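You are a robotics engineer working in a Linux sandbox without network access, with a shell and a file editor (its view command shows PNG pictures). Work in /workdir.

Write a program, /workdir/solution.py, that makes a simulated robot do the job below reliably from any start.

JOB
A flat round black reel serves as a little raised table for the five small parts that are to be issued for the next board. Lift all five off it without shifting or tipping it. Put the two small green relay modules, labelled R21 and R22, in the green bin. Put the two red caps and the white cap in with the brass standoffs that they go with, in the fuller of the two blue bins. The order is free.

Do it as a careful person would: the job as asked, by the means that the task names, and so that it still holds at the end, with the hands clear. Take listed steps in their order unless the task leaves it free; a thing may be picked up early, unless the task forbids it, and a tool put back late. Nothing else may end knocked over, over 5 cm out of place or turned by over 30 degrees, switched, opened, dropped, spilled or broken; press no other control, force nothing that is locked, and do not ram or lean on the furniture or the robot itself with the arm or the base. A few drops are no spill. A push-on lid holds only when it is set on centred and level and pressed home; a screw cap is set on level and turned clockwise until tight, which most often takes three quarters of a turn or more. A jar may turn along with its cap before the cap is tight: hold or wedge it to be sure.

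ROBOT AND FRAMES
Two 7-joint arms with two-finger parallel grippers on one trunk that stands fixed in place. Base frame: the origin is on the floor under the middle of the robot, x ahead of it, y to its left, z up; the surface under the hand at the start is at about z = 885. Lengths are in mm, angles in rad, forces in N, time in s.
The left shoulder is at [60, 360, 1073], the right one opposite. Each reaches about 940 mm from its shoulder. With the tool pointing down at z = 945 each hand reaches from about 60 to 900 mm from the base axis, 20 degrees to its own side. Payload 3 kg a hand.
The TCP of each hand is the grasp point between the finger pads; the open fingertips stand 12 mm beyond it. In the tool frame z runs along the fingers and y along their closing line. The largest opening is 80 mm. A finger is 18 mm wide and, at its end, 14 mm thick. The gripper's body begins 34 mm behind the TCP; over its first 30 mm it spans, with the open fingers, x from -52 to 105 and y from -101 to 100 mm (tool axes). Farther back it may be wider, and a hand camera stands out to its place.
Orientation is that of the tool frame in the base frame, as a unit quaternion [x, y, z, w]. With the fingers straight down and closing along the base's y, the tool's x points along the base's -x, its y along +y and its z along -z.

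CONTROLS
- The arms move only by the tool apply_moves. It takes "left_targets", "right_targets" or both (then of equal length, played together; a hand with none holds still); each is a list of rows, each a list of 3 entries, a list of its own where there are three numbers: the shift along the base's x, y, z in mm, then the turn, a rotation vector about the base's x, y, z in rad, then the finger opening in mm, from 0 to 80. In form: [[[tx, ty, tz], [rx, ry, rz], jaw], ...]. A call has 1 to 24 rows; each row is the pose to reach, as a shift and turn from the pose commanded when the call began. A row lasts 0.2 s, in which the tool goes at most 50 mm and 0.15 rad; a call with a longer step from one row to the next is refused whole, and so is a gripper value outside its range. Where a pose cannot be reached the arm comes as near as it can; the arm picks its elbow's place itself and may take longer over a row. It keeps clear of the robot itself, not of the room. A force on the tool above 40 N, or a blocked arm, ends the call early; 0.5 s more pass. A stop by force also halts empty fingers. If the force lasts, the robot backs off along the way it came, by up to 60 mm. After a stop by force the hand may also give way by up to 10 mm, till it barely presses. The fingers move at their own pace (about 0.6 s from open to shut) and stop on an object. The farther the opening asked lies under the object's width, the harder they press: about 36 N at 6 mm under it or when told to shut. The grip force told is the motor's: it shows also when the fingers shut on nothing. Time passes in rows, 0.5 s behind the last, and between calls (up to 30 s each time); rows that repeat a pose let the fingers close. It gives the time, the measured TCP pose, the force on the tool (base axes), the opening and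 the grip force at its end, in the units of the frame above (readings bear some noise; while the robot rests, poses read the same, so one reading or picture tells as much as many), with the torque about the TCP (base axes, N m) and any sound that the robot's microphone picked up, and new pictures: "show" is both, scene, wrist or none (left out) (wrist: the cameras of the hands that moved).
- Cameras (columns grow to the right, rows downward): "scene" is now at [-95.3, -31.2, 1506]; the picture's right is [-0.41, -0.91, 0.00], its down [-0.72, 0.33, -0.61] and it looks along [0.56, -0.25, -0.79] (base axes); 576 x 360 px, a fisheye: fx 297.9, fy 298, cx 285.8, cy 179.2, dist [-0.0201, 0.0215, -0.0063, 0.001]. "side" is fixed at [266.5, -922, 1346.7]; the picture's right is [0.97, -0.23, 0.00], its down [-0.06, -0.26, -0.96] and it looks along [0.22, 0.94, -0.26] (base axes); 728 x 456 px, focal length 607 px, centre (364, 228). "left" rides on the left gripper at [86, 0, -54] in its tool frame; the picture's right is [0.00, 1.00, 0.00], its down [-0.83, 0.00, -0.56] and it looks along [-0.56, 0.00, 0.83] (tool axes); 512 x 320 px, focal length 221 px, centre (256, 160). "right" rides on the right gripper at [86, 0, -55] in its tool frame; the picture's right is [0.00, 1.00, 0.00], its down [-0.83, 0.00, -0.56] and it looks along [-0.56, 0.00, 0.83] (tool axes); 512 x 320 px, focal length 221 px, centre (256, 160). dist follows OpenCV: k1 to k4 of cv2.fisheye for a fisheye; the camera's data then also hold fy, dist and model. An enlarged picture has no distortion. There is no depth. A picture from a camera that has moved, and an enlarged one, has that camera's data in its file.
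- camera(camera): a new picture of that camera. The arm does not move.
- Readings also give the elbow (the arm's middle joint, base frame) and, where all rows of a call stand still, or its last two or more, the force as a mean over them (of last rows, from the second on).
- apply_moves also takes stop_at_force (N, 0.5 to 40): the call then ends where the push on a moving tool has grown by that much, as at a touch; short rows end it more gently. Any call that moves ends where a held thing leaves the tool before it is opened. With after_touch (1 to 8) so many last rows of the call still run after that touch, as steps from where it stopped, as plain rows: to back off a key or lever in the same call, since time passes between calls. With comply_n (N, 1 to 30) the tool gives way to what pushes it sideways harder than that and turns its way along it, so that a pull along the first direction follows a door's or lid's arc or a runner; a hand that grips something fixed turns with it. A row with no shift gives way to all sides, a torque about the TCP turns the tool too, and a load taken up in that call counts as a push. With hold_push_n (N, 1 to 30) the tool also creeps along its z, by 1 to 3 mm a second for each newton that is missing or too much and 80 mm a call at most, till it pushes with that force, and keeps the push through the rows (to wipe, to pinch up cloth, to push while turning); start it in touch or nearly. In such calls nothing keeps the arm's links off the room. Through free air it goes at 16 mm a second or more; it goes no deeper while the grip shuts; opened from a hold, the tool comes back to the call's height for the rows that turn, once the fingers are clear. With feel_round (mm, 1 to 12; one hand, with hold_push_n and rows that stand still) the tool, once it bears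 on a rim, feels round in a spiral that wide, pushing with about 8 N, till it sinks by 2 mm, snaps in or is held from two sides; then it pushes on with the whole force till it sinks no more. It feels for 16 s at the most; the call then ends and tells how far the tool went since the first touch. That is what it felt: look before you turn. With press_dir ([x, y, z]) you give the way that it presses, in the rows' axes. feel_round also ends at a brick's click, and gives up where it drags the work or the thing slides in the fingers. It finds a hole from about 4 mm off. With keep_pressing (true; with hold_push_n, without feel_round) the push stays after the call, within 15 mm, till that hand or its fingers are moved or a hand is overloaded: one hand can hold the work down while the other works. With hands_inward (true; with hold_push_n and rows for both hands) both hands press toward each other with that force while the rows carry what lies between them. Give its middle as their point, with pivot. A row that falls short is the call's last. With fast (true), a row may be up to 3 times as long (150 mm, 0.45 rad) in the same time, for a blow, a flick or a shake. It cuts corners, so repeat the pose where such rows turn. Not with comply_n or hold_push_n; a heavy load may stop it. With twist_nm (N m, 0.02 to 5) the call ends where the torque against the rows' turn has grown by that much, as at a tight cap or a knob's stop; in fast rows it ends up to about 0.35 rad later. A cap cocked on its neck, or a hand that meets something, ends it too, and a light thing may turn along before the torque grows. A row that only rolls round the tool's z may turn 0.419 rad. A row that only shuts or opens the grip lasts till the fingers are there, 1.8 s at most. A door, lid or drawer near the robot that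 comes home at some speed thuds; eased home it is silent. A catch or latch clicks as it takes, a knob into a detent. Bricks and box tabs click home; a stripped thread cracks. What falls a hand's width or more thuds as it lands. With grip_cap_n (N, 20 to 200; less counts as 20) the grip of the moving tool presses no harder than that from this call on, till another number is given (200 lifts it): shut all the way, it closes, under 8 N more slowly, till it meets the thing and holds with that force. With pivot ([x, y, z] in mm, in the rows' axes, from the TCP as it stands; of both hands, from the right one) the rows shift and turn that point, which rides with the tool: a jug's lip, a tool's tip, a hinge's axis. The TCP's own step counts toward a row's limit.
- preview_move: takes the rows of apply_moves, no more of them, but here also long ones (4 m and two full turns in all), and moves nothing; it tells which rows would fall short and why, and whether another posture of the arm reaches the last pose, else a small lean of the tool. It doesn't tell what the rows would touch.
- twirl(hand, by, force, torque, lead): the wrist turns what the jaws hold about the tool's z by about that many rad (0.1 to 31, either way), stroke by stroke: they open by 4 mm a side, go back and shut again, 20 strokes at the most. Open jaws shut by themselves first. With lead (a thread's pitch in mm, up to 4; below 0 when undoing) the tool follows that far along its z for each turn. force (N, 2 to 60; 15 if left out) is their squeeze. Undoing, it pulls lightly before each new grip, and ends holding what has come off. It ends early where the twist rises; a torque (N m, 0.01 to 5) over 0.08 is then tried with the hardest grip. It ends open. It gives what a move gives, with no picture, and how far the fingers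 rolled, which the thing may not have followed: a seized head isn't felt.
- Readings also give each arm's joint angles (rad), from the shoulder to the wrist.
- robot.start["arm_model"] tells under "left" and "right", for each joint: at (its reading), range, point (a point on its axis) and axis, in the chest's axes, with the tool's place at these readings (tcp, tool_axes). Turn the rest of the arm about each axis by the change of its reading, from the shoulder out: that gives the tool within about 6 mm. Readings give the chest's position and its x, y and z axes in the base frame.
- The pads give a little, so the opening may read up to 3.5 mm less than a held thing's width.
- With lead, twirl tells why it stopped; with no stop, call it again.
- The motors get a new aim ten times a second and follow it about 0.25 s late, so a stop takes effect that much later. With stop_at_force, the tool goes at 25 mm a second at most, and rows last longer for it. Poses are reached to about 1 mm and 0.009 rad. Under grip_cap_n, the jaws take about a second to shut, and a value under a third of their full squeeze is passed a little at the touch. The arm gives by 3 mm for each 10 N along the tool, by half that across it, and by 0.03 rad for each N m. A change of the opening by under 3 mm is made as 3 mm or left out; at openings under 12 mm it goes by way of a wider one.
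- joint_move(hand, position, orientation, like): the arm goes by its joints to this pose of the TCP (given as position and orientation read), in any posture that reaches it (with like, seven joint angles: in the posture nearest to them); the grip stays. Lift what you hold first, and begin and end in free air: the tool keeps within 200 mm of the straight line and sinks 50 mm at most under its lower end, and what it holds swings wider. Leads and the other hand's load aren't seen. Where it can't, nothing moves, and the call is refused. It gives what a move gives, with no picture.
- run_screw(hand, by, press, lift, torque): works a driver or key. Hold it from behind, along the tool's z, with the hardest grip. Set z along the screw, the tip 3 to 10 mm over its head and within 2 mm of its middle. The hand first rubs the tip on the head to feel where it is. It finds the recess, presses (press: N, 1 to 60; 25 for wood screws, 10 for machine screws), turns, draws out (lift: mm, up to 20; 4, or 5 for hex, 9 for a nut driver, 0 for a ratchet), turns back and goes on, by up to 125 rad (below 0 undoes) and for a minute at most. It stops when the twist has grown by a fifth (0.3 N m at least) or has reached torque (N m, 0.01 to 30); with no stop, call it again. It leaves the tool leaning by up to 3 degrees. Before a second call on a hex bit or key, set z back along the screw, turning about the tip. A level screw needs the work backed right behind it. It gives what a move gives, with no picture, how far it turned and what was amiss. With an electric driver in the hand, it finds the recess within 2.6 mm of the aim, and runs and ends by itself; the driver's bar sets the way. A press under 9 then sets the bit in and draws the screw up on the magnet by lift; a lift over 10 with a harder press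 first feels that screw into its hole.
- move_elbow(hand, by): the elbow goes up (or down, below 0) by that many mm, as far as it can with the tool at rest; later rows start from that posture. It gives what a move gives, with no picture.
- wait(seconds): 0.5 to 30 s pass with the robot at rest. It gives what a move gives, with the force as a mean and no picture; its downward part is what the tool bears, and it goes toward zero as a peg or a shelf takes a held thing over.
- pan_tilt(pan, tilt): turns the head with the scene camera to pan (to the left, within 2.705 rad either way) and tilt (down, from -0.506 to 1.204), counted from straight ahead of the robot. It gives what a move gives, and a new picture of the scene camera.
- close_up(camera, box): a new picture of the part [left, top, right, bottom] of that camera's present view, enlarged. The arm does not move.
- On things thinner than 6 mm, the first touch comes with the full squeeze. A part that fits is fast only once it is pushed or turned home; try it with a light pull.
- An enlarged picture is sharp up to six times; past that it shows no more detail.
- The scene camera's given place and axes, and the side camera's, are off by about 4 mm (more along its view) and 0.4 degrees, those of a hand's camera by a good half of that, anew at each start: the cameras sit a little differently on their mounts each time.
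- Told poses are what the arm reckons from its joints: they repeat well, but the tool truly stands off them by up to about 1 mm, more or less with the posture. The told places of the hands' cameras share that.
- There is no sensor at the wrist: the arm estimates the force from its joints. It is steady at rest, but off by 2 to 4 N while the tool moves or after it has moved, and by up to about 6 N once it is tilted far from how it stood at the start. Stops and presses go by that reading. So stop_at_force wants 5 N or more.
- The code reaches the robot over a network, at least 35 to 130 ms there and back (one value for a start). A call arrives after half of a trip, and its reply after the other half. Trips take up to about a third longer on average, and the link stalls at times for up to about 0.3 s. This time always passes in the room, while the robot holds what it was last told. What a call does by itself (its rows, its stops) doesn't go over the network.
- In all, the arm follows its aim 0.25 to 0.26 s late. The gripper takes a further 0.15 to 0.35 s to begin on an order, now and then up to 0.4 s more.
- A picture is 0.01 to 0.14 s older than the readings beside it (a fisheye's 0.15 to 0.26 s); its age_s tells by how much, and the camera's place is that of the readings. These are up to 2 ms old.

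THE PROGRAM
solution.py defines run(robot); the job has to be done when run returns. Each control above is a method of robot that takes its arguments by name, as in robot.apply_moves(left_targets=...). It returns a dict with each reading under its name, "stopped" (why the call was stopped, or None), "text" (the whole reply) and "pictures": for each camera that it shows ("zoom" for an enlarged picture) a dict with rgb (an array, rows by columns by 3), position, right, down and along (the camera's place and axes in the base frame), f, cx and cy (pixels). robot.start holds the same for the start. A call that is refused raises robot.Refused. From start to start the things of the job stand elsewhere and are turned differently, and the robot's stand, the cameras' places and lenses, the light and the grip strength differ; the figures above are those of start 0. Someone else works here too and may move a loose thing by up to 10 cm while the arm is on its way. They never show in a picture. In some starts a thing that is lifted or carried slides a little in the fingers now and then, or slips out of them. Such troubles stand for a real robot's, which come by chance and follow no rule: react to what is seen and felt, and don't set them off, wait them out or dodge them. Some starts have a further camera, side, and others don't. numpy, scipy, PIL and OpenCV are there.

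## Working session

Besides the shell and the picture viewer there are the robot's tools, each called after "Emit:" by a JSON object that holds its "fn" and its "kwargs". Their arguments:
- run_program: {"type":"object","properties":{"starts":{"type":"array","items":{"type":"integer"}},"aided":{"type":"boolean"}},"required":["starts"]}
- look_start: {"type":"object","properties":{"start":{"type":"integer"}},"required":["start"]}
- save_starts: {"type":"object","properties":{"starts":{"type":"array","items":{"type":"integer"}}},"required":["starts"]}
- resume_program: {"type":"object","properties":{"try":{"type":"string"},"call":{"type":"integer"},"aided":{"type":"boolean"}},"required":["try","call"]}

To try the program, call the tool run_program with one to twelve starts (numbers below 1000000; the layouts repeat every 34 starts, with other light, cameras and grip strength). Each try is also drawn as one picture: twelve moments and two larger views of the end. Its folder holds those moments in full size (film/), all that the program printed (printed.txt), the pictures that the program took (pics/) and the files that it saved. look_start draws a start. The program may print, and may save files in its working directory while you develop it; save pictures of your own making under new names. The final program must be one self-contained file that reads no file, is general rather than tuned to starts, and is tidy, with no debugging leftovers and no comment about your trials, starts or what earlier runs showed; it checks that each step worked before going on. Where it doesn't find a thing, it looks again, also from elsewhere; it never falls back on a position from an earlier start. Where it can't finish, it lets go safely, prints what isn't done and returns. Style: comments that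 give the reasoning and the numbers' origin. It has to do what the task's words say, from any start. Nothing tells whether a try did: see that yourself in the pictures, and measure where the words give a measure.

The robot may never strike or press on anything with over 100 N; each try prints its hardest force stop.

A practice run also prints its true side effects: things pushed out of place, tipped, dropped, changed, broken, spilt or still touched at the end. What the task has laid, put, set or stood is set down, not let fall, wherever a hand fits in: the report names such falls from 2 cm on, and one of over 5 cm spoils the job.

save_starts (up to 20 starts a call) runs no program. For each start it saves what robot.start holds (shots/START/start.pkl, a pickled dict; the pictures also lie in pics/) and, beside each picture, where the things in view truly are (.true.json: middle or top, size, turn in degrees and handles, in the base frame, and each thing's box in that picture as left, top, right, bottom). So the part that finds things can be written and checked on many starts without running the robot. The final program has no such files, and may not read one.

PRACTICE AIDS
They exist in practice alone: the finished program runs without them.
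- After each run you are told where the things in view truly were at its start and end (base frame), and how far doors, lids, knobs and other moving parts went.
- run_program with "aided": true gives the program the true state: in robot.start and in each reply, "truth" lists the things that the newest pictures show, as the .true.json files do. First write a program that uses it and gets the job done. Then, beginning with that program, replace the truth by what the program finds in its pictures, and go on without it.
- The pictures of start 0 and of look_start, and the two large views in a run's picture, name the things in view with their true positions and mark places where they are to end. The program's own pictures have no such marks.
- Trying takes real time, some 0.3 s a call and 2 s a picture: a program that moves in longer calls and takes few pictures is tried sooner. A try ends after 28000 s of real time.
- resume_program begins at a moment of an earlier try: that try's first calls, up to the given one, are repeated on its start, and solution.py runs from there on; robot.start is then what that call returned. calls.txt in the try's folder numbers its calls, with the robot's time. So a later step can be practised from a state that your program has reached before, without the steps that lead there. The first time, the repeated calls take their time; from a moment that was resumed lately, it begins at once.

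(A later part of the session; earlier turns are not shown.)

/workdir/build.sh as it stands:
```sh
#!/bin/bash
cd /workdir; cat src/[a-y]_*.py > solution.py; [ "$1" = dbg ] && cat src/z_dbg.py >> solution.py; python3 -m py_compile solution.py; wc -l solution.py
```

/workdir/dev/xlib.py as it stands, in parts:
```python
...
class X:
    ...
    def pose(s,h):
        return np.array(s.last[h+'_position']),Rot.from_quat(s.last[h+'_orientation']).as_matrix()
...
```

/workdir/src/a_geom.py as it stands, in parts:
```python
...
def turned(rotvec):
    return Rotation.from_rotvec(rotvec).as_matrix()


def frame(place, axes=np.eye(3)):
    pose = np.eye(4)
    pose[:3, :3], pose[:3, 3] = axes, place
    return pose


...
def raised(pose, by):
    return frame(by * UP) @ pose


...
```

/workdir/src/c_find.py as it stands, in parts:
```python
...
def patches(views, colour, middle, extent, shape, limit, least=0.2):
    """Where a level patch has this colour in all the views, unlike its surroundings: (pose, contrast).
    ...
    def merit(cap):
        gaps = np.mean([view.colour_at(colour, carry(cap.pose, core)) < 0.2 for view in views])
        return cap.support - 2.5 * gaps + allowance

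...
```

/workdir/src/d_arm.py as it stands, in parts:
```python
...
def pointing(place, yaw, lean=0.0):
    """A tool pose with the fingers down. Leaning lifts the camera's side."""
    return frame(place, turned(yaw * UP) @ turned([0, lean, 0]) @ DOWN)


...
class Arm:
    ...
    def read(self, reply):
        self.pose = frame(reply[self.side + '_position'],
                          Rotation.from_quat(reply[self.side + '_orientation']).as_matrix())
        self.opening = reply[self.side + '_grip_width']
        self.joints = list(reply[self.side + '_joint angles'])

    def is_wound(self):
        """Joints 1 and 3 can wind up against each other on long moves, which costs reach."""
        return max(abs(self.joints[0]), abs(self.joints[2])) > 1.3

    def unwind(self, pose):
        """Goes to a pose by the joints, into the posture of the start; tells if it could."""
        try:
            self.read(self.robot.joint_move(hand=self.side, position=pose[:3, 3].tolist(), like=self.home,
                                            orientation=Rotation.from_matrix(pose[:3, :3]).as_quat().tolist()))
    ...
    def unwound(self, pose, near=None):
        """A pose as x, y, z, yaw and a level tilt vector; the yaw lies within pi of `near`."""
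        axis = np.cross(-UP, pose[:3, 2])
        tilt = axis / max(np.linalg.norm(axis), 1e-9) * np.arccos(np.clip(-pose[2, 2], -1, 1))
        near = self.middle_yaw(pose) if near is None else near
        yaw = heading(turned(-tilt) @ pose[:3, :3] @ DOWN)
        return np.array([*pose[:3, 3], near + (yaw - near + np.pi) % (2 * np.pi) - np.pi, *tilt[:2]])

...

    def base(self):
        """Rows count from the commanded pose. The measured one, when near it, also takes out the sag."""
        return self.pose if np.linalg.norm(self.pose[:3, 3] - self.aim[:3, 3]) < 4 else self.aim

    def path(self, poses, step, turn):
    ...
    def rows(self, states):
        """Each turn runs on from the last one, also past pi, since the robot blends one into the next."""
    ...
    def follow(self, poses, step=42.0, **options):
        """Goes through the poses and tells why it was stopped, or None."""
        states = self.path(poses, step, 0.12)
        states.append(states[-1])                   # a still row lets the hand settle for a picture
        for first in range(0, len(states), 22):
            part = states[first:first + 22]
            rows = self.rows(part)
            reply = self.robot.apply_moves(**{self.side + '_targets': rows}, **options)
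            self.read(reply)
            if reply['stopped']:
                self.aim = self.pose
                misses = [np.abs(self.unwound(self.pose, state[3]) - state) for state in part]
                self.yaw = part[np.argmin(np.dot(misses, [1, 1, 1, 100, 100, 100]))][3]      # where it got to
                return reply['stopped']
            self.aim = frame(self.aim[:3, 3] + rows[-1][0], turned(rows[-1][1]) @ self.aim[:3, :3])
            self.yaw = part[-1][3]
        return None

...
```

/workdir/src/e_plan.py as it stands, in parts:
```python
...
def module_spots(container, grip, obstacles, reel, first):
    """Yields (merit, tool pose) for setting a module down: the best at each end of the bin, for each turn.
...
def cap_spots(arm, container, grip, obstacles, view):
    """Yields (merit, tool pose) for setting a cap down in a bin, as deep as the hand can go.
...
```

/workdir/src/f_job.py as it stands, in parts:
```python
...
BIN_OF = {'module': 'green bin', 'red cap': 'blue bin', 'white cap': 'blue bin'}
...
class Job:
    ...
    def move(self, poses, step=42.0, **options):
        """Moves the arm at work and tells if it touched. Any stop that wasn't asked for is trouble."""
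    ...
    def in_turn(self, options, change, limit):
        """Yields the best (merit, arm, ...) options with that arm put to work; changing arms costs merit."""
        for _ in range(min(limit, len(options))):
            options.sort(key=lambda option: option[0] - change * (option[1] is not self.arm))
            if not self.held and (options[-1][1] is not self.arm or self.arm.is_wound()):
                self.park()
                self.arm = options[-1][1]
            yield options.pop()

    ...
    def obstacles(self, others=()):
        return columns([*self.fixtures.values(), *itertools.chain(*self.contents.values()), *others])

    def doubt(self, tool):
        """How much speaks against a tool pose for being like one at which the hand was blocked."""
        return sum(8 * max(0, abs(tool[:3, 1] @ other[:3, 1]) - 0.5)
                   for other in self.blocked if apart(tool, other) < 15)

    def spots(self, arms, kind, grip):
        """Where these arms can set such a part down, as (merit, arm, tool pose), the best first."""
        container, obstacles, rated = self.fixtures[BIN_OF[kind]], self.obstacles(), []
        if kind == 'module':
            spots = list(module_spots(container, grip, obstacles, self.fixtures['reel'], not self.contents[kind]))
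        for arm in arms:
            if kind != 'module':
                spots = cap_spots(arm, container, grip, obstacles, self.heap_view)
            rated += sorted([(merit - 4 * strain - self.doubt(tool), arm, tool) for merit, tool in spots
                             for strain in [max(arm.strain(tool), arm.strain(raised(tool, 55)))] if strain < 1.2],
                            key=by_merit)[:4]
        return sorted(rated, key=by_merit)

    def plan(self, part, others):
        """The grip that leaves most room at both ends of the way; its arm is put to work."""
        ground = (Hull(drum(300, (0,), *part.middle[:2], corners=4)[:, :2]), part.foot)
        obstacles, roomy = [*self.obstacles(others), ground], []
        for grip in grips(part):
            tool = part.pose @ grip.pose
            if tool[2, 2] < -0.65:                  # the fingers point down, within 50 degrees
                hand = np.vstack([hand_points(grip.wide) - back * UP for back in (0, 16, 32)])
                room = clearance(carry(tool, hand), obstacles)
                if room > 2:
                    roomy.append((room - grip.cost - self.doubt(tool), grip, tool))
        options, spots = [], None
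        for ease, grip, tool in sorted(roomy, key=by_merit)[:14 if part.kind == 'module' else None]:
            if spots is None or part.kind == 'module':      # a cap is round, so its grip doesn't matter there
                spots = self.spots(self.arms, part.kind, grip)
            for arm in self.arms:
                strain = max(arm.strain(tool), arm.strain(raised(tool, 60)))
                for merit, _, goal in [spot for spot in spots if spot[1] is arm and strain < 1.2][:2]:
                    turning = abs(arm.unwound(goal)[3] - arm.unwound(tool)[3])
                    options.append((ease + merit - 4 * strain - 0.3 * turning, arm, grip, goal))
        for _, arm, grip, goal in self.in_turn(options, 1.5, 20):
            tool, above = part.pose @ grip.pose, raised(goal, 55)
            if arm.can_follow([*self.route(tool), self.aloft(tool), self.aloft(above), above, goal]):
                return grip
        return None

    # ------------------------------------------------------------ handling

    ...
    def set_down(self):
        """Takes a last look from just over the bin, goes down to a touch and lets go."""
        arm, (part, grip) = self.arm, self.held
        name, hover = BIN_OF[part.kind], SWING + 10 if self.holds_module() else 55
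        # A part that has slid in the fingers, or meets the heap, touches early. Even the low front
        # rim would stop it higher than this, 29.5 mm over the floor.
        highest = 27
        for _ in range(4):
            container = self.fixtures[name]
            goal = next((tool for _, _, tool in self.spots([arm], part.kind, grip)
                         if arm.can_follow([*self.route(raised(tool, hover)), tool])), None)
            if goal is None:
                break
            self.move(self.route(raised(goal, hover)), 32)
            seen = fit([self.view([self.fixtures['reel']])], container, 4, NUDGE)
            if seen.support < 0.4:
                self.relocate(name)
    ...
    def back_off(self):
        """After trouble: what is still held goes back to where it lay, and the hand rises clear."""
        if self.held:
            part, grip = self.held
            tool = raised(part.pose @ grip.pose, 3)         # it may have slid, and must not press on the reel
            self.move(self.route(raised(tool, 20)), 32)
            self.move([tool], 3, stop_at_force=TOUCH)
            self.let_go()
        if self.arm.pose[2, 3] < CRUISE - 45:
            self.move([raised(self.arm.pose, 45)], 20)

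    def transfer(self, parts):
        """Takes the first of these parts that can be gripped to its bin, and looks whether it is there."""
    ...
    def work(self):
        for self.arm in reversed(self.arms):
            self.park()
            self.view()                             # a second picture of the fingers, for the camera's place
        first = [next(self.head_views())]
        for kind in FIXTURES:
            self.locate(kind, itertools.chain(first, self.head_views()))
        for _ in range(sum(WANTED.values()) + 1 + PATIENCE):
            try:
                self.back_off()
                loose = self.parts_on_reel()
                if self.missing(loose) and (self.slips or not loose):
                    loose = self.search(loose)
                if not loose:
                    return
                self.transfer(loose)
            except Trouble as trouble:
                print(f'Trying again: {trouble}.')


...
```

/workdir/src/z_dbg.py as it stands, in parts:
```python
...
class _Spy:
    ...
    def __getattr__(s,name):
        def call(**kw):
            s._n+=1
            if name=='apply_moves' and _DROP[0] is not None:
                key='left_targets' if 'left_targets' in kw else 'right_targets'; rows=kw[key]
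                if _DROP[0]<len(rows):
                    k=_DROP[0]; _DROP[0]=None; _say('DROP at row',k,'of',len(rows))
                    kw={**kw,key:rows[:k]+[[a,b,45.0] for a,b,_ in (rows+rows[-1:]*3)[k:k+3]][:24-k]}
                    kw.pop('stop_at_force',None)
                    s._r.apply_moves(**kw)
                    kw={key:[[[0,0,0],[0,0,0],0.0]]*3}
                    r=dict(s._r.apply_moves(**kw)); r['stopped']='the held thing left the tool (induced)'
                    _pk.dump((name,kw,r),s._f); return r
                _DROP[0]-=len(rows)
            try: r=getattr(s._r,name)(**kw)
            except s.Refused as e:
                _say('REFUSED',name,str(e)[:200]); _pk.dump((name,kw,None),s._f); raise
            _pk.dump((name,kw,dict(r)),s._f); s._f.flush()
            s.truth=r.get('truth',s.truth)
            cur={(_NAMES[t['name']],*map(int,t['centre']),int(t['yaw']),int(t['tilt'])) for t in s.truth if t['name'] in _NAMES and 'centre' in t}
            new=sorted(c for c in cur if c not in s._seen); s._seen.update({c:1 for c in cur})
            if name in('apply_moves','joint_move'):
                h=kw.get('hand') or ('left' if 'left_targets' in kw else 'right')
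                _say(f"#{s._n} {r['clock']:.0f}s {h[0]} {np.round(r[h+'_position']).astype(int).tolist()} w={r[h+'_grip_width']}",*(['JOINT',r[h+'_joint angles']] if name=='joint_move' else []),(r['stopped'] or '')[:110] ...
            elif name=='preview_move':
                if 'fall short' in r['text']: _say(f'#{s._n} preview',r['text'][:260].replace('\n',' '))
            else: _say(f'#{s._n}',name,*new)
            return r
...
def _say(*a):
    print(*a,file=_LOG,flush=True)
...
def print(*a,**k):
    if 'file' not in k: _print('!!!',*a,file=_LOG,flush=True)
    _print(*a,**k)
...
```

Emit:
{"fn": "resume_program", "kwargs": {"try": "027_start129", "call": 140, "aided": true}}

```text
start 129: the program ran to its end; ended at 259 s after 4 calls; force stops 0; side effects: dust cap is still touched; picture: runs/028_start129/film.png
truly, at the start (base frame, mm): relay module middle [405.0, -53.0, 977.0], turned -90.0 degrees; green pass bin top [403.0, 233.0, 888.0], turned 124.0 degrees; relay module middle [405.0, -147.0, 977.0], turned -90.0 degrees; red dust cap middle [325.0, -40.0, 974.0], turned -90.0 degrees; main standoff bin top [861.0, -114.0, 916.0], turned -90.0 degrees; white dust cap middle [300.0, -100.0, 974.0], turned -90.0 degrees; red dust cap middle [325.0, -160.0, 974.0], turned -90.0 degrees; component reel middle [370.0, -100.0, 958.0], turned -90.0 degrees; bowl controller plug middle [886.0, 390.0, 1100.0], turned -90.0 degrees; bowl controller cord middle [860.0, 415.0, 1027.0]; freshly soldered board middle [590.0, 200.0, 890.0], turned -90.0 degrees; feed rate dial middle [741.0, 392.0, 928.0], turned to -45.0 degrees (shut -45.0, open 45.0); amber standoff driver middle [573.0, -270.0, 913.0], turned 180.0 degrees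; driver spindle middle [555.0, -156.0, 916.0], slid to -0.0 (shut 0.0, open 8.0); hexagon socket middle [555.0, -131.0, 916.0], turned to 0.0 degrees (shut 0.0, open 360.0); flux cleaner pot middle [370.0, -100.0, 918.0], turned -90.0 degrees
truly, at the end (base frame, mm): relay module middle [392.0, 250.0, 900.0], turned -147.0 degrees; green pass bin top [403.0, 233.0, 888.0], turned 124.0 degrees; relay module middle [428.0, 199.0, 900.0], turned 34.0 degrees; red dust cap middle [898.0, -140.0, 943.0], turned -95.0 degrees; main standoff bin top [861.0, -114.0, 916.0], turned -90.0 degrees; white dust cap middle [852.0, -129.0, 983.0], turned -88.0 degrees; red dust cap middle [859.0, -74.0, 931.0], turned -87.0 degrees; component reel middle [370.0, -100.0, 958.0], turned -90.0 degrees; brass standoff middle [842.0, -126.0, 935.0], turned -11.0 degrees; brass standoff middle [879.0, -131.0, 938.0], turned -21.0 degrees; brass standoff middle [862.0, -152.0, 937.0], turned -124.0 degrees; brass standoff middle [865.0, -131.0, 933.0], turned -102.0 degrees; brass standoff middle [872.0, -149.0, 938.0], turned 56.0 degrees; brass standoff middle [842.0, -120.0, 932.0], turned -13.0 degrees; brass standoff middle [856.0, -148.0, 932.0], turned -72.0 degrees; brass standoff middle [855.0, -113.0, 930.0], turned 96.0 degrees
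truly, parts that move: feed rate dial turns from -45 (shut) to 45 (open) degrees: -45 at the start, -45 to -45 on the way, -45 at the end; driver spindle slides from 0 (shut) to 8 (open) mm: -0 at the start, -0 to -0 on the way, -0 at the end; hexagon socket turns from 0 (shut) to 360 (open) degrees: 0 at the start, 0 to 0 on the way, 0 at the end; front right spare board standoff turns from 0 (shut) to 1440 (open) degrees: 0 at the start, 0 to 0 on the way, 0 at the end
start 250.5 [299.7, -100.0, 999.4] [0.991, 0.131, 0.0, -0.002] [1.902, -0.983, -1.051, 2.707, -0.869, 1.23, -1.899] [206.2, -563.9, 1283.1] 16.8 None []
elbow 252.5 [299.5, -100.0, 999.6] [0.992, 0.13, 0.0, -0.002] [0.967, -0.517, -0.15, 2.777, -0.093, 0.876, -2.506] [21.8, -437.0, 1388.0] 16.8 None []
elbow 253.4 [299.5, -100.0, 999.7] [0.992, 0.13, 0.0, -0.002] [0.969, -0.517, -0.15, 2.777, -0.093, 0.878, -2.505] [21.8, -437.0, 1388.0] 16.8 None []
carry 258.3 [851.0, -129.9, 986.9] [0.983, 0.137, 0.125, -0.017] [0.457, 0.906, -0.305, 1.007, 0.278, 1.011, -3.243] [338.0, -250.9, 1205.9] 16.8 None []
elbow 259.2 [850.8, -129.7, 987.3] [0.983, 0.137, 0.125, -0.017] [0.457, 0.906, -0.305, 1.007, 0.278, 1.011, -3.241] [338.0, -250.9, 1205.9] 16.8 None []
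```

```bash
cd /workdir && python3 - <<'E'
p='src/d_arm.py'; s=open(p).read()
old=s[s.index("            self.read(reply)\n            if reply['stopped']:"):s.index("        return None\n\n    def grip")]
new='''            self.read(reply)
            self.aim = frame(self.aim[:3, 3] + rows[-1][0], turned(rows[-1][1]) @ self.aim[:3, :3])
            self.yaw = part[-1][3]
            if reply['stopped'] or 'out of reach' in reply['text'] and not self.is_there():
                self.aim = self.pose                # later rows count from where it got to
                misses = [np.abs(self.unwound(self.pose, state[3]) - state) for state in part]
                self.yaw = part[np.argmin(np.dot(misses, [1, 1, 1, 100, 100, 100]))][3]
                return reply['stopped']
'''
s=s.replace(old,new)
s=s.replace('''    def base(self):
        """Rows count from the commanded pose. The measured one, when near it, also takes out the sag."""
        return self.pose if np.linalg.norm(self.pose[:3, 3] - self.aim[:3, 3]) < 4 else self.aim
''','''    def is_there(self):
        return np.linalg.norm(self.pose[:3, 3] - self.aim[:3, 3]) < 4

    def base(self):
        """Rows count from the commanded pose. The measured one, when near it, also takes out the sag."""
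        return self.pose if self.is_there() else self.aim
''')
s=s.replace('''    def is_wound(self):
        """Joints 1 and 3 can wind up against each other on long moves, which costs reach."""
        return max(abs(self.joints[0]), abs(self.joints[2])) > 1.3
''','''    def is_wound(self):
        """Joints 1 and 3 can wind up against each other on long moves, which costs reach."""
        return max(abs(self.joints[0]), abs(self.joints[2])) > 1.3

    def lift_elbow(self):
        """A high elbow passes over the shoulder as the arm stretches, instead of winding round it."""
        self.read(self.robot.move_elbow(hand=self.side, by=300))
''')
open(p,'w').write(s)
p='src/f_job.py'; s=open(p).read()
s=s.replace('''with that arm put to work; changing arms costs merit."""
''','''with that arm put to work; changing arms costs merit."""
        self.arm.lift_elbow()
''')
s=s.replace('''        highest = 27
        for _ in range(4):''','''        highest = 27
        arm.lift_elbow()
        for _ in range(4):''')
s=s.replace('''            self.move([raised(self.arm.pose, 45)], 20)

    def transfer''','''            self.arm.follow([raised(self.arm.pose, 45)], 20)

    def transfer''')
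s=s.replace('''and the hand rises clear."""''','''and the hand rises as it can."""''')
s=s.replace('''            except Trouble as trouble:
                print(f'Trying again''','''            except (Trouble, self.robot.Refused) as trouble:
                print(f'Trying again''')
open(p,'w').write(s)
p='src/z_dbg.py'; s=open(p).read()
s=s.replace("""            elif name=='preview_move':""","""            elif name=='move_elbow': _say(f'#{s._n} elbow',r[kw['hand']+'_position'],r[kw['hand']+'_joint angles'])
            elif name=='preview_move':""")
open(p,'w').write(s)
E
./build.sh dbg; cat >> solution.py <<'E'

def run(robot):
    global _LOG
    _LOG=open('log.txt','w'); robot=_Spy(robot)
    job=Job(robot); job.arm.jaw=23.8; job.arm.home=[0.098, -0.349, 0.152, 1.943, 0.052, 1.546, 0.239]
    for step in (lambda: job.move([raised(job.arm.pose,40)],20), job.back_off, job.arm.lift_elbow, job.park, lambda: job.move([pointing([400,-300,1100],0)]), job.park):
        try: step()
        except Trouble as t: print('trouble',t)
        print(job.arm.pose[:3,3],job.arm.aim[:3,3],job.arm.joints)
E
```

```text
1284 solution.py
```

Emit:
{"fn": "resume_program", "kwargs": {"try": "027_start129", "call": 147, "aided": true}}

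```text
start 129: the program ran to its end; ended at 278 s after 9 calls; force stops 0; side effects: none; picture: runs/029_start129/film.png
truly, at the start (base frame, mm): relay module middle [405.0, -53.0, 977.0], turned -90.0 degrees; green pass bin top [403.0, 233.0, 888.0], turned 124.0 degrees; relay module middle [405.0, -147.0, 977.0], turned -90.0 degrees; red dust cap middle [325.0, -40.0, 974.0], turned -90.0 degrees; main standoff bin top [861.0, -114.0, 916.0], turned -90.0 degrees; white dust cap middle [300.0, -100.0, 974.0], turned -90.0 degrees; red dust cap middle [325.0, -160.0, 974.0], turned -90.0 degrees; component reel middle [370.0, -100.0, 958.0], turned -90.0 degrees; bowl controller plug middle [886.0, 390.0, 1100.0], turned -90.0 degrees; bowl controller cord middle [860.0, 415.0, 1027.0]; freshly soldered board middle [590.0, 200.0, 890.0], turned -90.0 degrees; feed rate dial middle [741.0, 392.0, 928.0], turned to -45.0 degrees (shut -45.0, open 45.0); amber standoff driver middle [573.0, -270.0, 913.0], turned 180.0 degrees; driver spindle middle [555.0, -156.0, 916.0], slid to -0.0 (shut 0.0, open 8.0); hexagon socket middle [555.0, -131.0, 916.0], turned to 0.0 degrees (shut 0.0, open 360.0); flux cleaner pot middle [370.0, -100.0, 918.0], turned -90.0 degrees
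truly, at the end (base frame, mm): relay module middle [392.0, 250.0, 900.0], turned -147.0 degrees; green pass bin top [403.0, 233.0, 888.0], turned 124.0 degrees; relay module middle [428.0, 199.0, 900.0], turned 34.0 degrees; red dust cap middle [898.0, -151.0, 941.0], turned -119.0 degrees; main standoff bin top [861.0, -114.0, 916.0], turned -90.0 degrees; white dust cap middle [853.0, -133.0, 947.0], turned -86.0 degrees; red dust cap middle [859.0, -74.0, 931.0], turned -87.0 degrees; component reel middle [370.0, -100.0, 958.0], turned -90.0 degrees; route card middle [520.0, 650.0, 886.0], turned -90.0 degrees; orange driver cord middle [557.0, -739.0, 892.0]; front right spare board standoff middle [631.0, -658.0, 917.0], turned to 0.0 degrees (shut 0.0, open 1440.0)
truly, parts that move: feed rate dial turns from -45 (shut) to 45 (open) degrees: -45 at the start, -45 to -45 on the way, -45 at the end; driver spindle slides from 0 (shut) to 8 (open) mm: -0 at the start, -0 to -0 on the way, -0 at the end; hexagon socket turns from 0 (shut) to 360 (open) degrees: 0 at the start, 0 to 0 on the way, 0 at the end; front right spare board standoff turns from 0 (shut) to 1440 (open) degrees: 0 at the start, 0 to 0 on the way, 0 at the end
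trouble the arm fell short of its aim
[ 850.4 -131.4  989.6] [ 850.4 -131.4  989.6] [2.864, -1.401, -1.59, 0.925, -1.511, 1.428, -2.765]
[ 850.  -131.7  998.8] [ 850.  -131.7  998.8] [2.855, -1.388, -1.587, 0.939, -1.51, 1.429, -2.751]
[ 850.2 -131.9  998.6] [ 850.  -131.7  998.8] [2.855, -1.388, -1.587, 0.939, -1.51, 1.429, -2.751]
[ 340.3 -648.  1249.7] [ 340.3 -648.  1249.7] [0.038, -0.62, -0.593, 2.08, -0.33, 1.597, -0.473]
[ 399.8 -300.1 1099.5] [ 400. -300. 1100.] [0.223, -0.667, -0.04, 2.616, -0.033, 1.192, 0.206]
[ 339.6 -648.  1250.6] [ 340.2 -647.9 1250.5] [0.037, -0.618, -0.592, 2.077, -0.328, 1.6, -0.473]
```

```bash
cd /workdir && ./build.sh && awk 'length>113{print FILENAME":"FNR": "length": "$0}' src/[a-y]_*.py; python3 -m pyflakes solution.py 2>&1 | head; python3 - <<'E'
import ast,re
s=open('solution.py').read(); t=ast.parse(s)
names=set()
for n in ast.walk(t):
    if isinstance(n,(ast.FunctionDef,ast.ClassDef)): names.add(n.name)
for n in t.body:
    if isinstance(n,ast.Assign):
        for x in ast.walk(n.targets[0]):
            if isinstance(x,ast.Name): names.add(x.id)
for n in ast.walk(t):
    if isinstance(n,ast.Attribute) and isinstance(n.ctx,ast.Store): names.add(n.attr)
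print([n for n in sorted(names) if len(re.findall(r'\b'+n+r'\b',s))<2])
E
```

```text
1214 solution.py
src/c_find.py:105: 119:     for seed, contrast in patches(views[:1] if ground else views, colour, floor + 9 * UP, extent, (0, 0, 8), 8, least):
src/f_job.py:243: 114:         ways = [place for kind in kinds for place in np.linspace(self.fixtures[BIN_OF[kind]].place, reel, 5)[:-1]]
src/f_job.py:266: 114:             spots = list(module_spots(container, grip, obstacles, self.fixtures['reel'], not self.contents[kind]))
src/f_job.py:271: 114:                              for strain in [max(arm.strain(tool), arm.strain(raised(tool, 55)))] if strain < 1.2],
python3.13: No module named pyflakes
['run']
```

```bash
cd /workdir && python3 - <<'E'
p='src/c_find.py'; s=open(p).read()
s=s.replace('''    for seed, contrast in patches(views[:1] if ground else views, colour, floor + 9 * UP, extent, (0, 0, 8), 8, least):
''','''    seeds = patches(views[:1] if ground else views, colour, floor + 9 * UP, extent, (0, 0, 8), 8, least)
    for seed, contrast in seeds:
''')
open(p,'w').write(s)
p='src/f_job.py'; s=open(p).read()
s=s.replace('''        ways = [place for kind in kinds for place in np.linspace(self.fixtures[BIN_OF[kind]].place, reel, 5)[:-1]]
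''','''        ways = [place for kind in kinds
                for place in np.linspace(self.fixtures[BIN_OF[kind]].place, reel, 4, endpoint=False)]
''')
old=s[s.index("        container, obstacles, rated = self.fixtures[BIN_OF[kind]], self.obstacles(), []"):s.index("        return sorted(rated, key=by_merit)\n")]
new='''        container, obstacles, rated = self.fixtures[BIN_OF[kind]], self.obstacles(), []
        if kind == 'module':
            first = not self.contents[kind]
            spots = list(module_spots(container, grip, obstacles, self.fixtures['reel'], first))
        for arm in arms:
            if kind != 'module':
                spots = cap_spots(arm, container, grip, obstacles, self.heap_view)
            within = [(merit - 4 * strain - self.doubt(tool), arm, tool) for merit, tool in spots
                      for strain in [max(arm.strain(tool), arm.strain(raised(tool, 55)))] if strain < 1.2]
            rated += sorted(within, key=by_merit)[:4]
'''
s=s.replace(old,new)
open(p,'w').write(s)
E
./build.sh dbg; python3 -c "import solution"
```

```text
1287 solution.py
```

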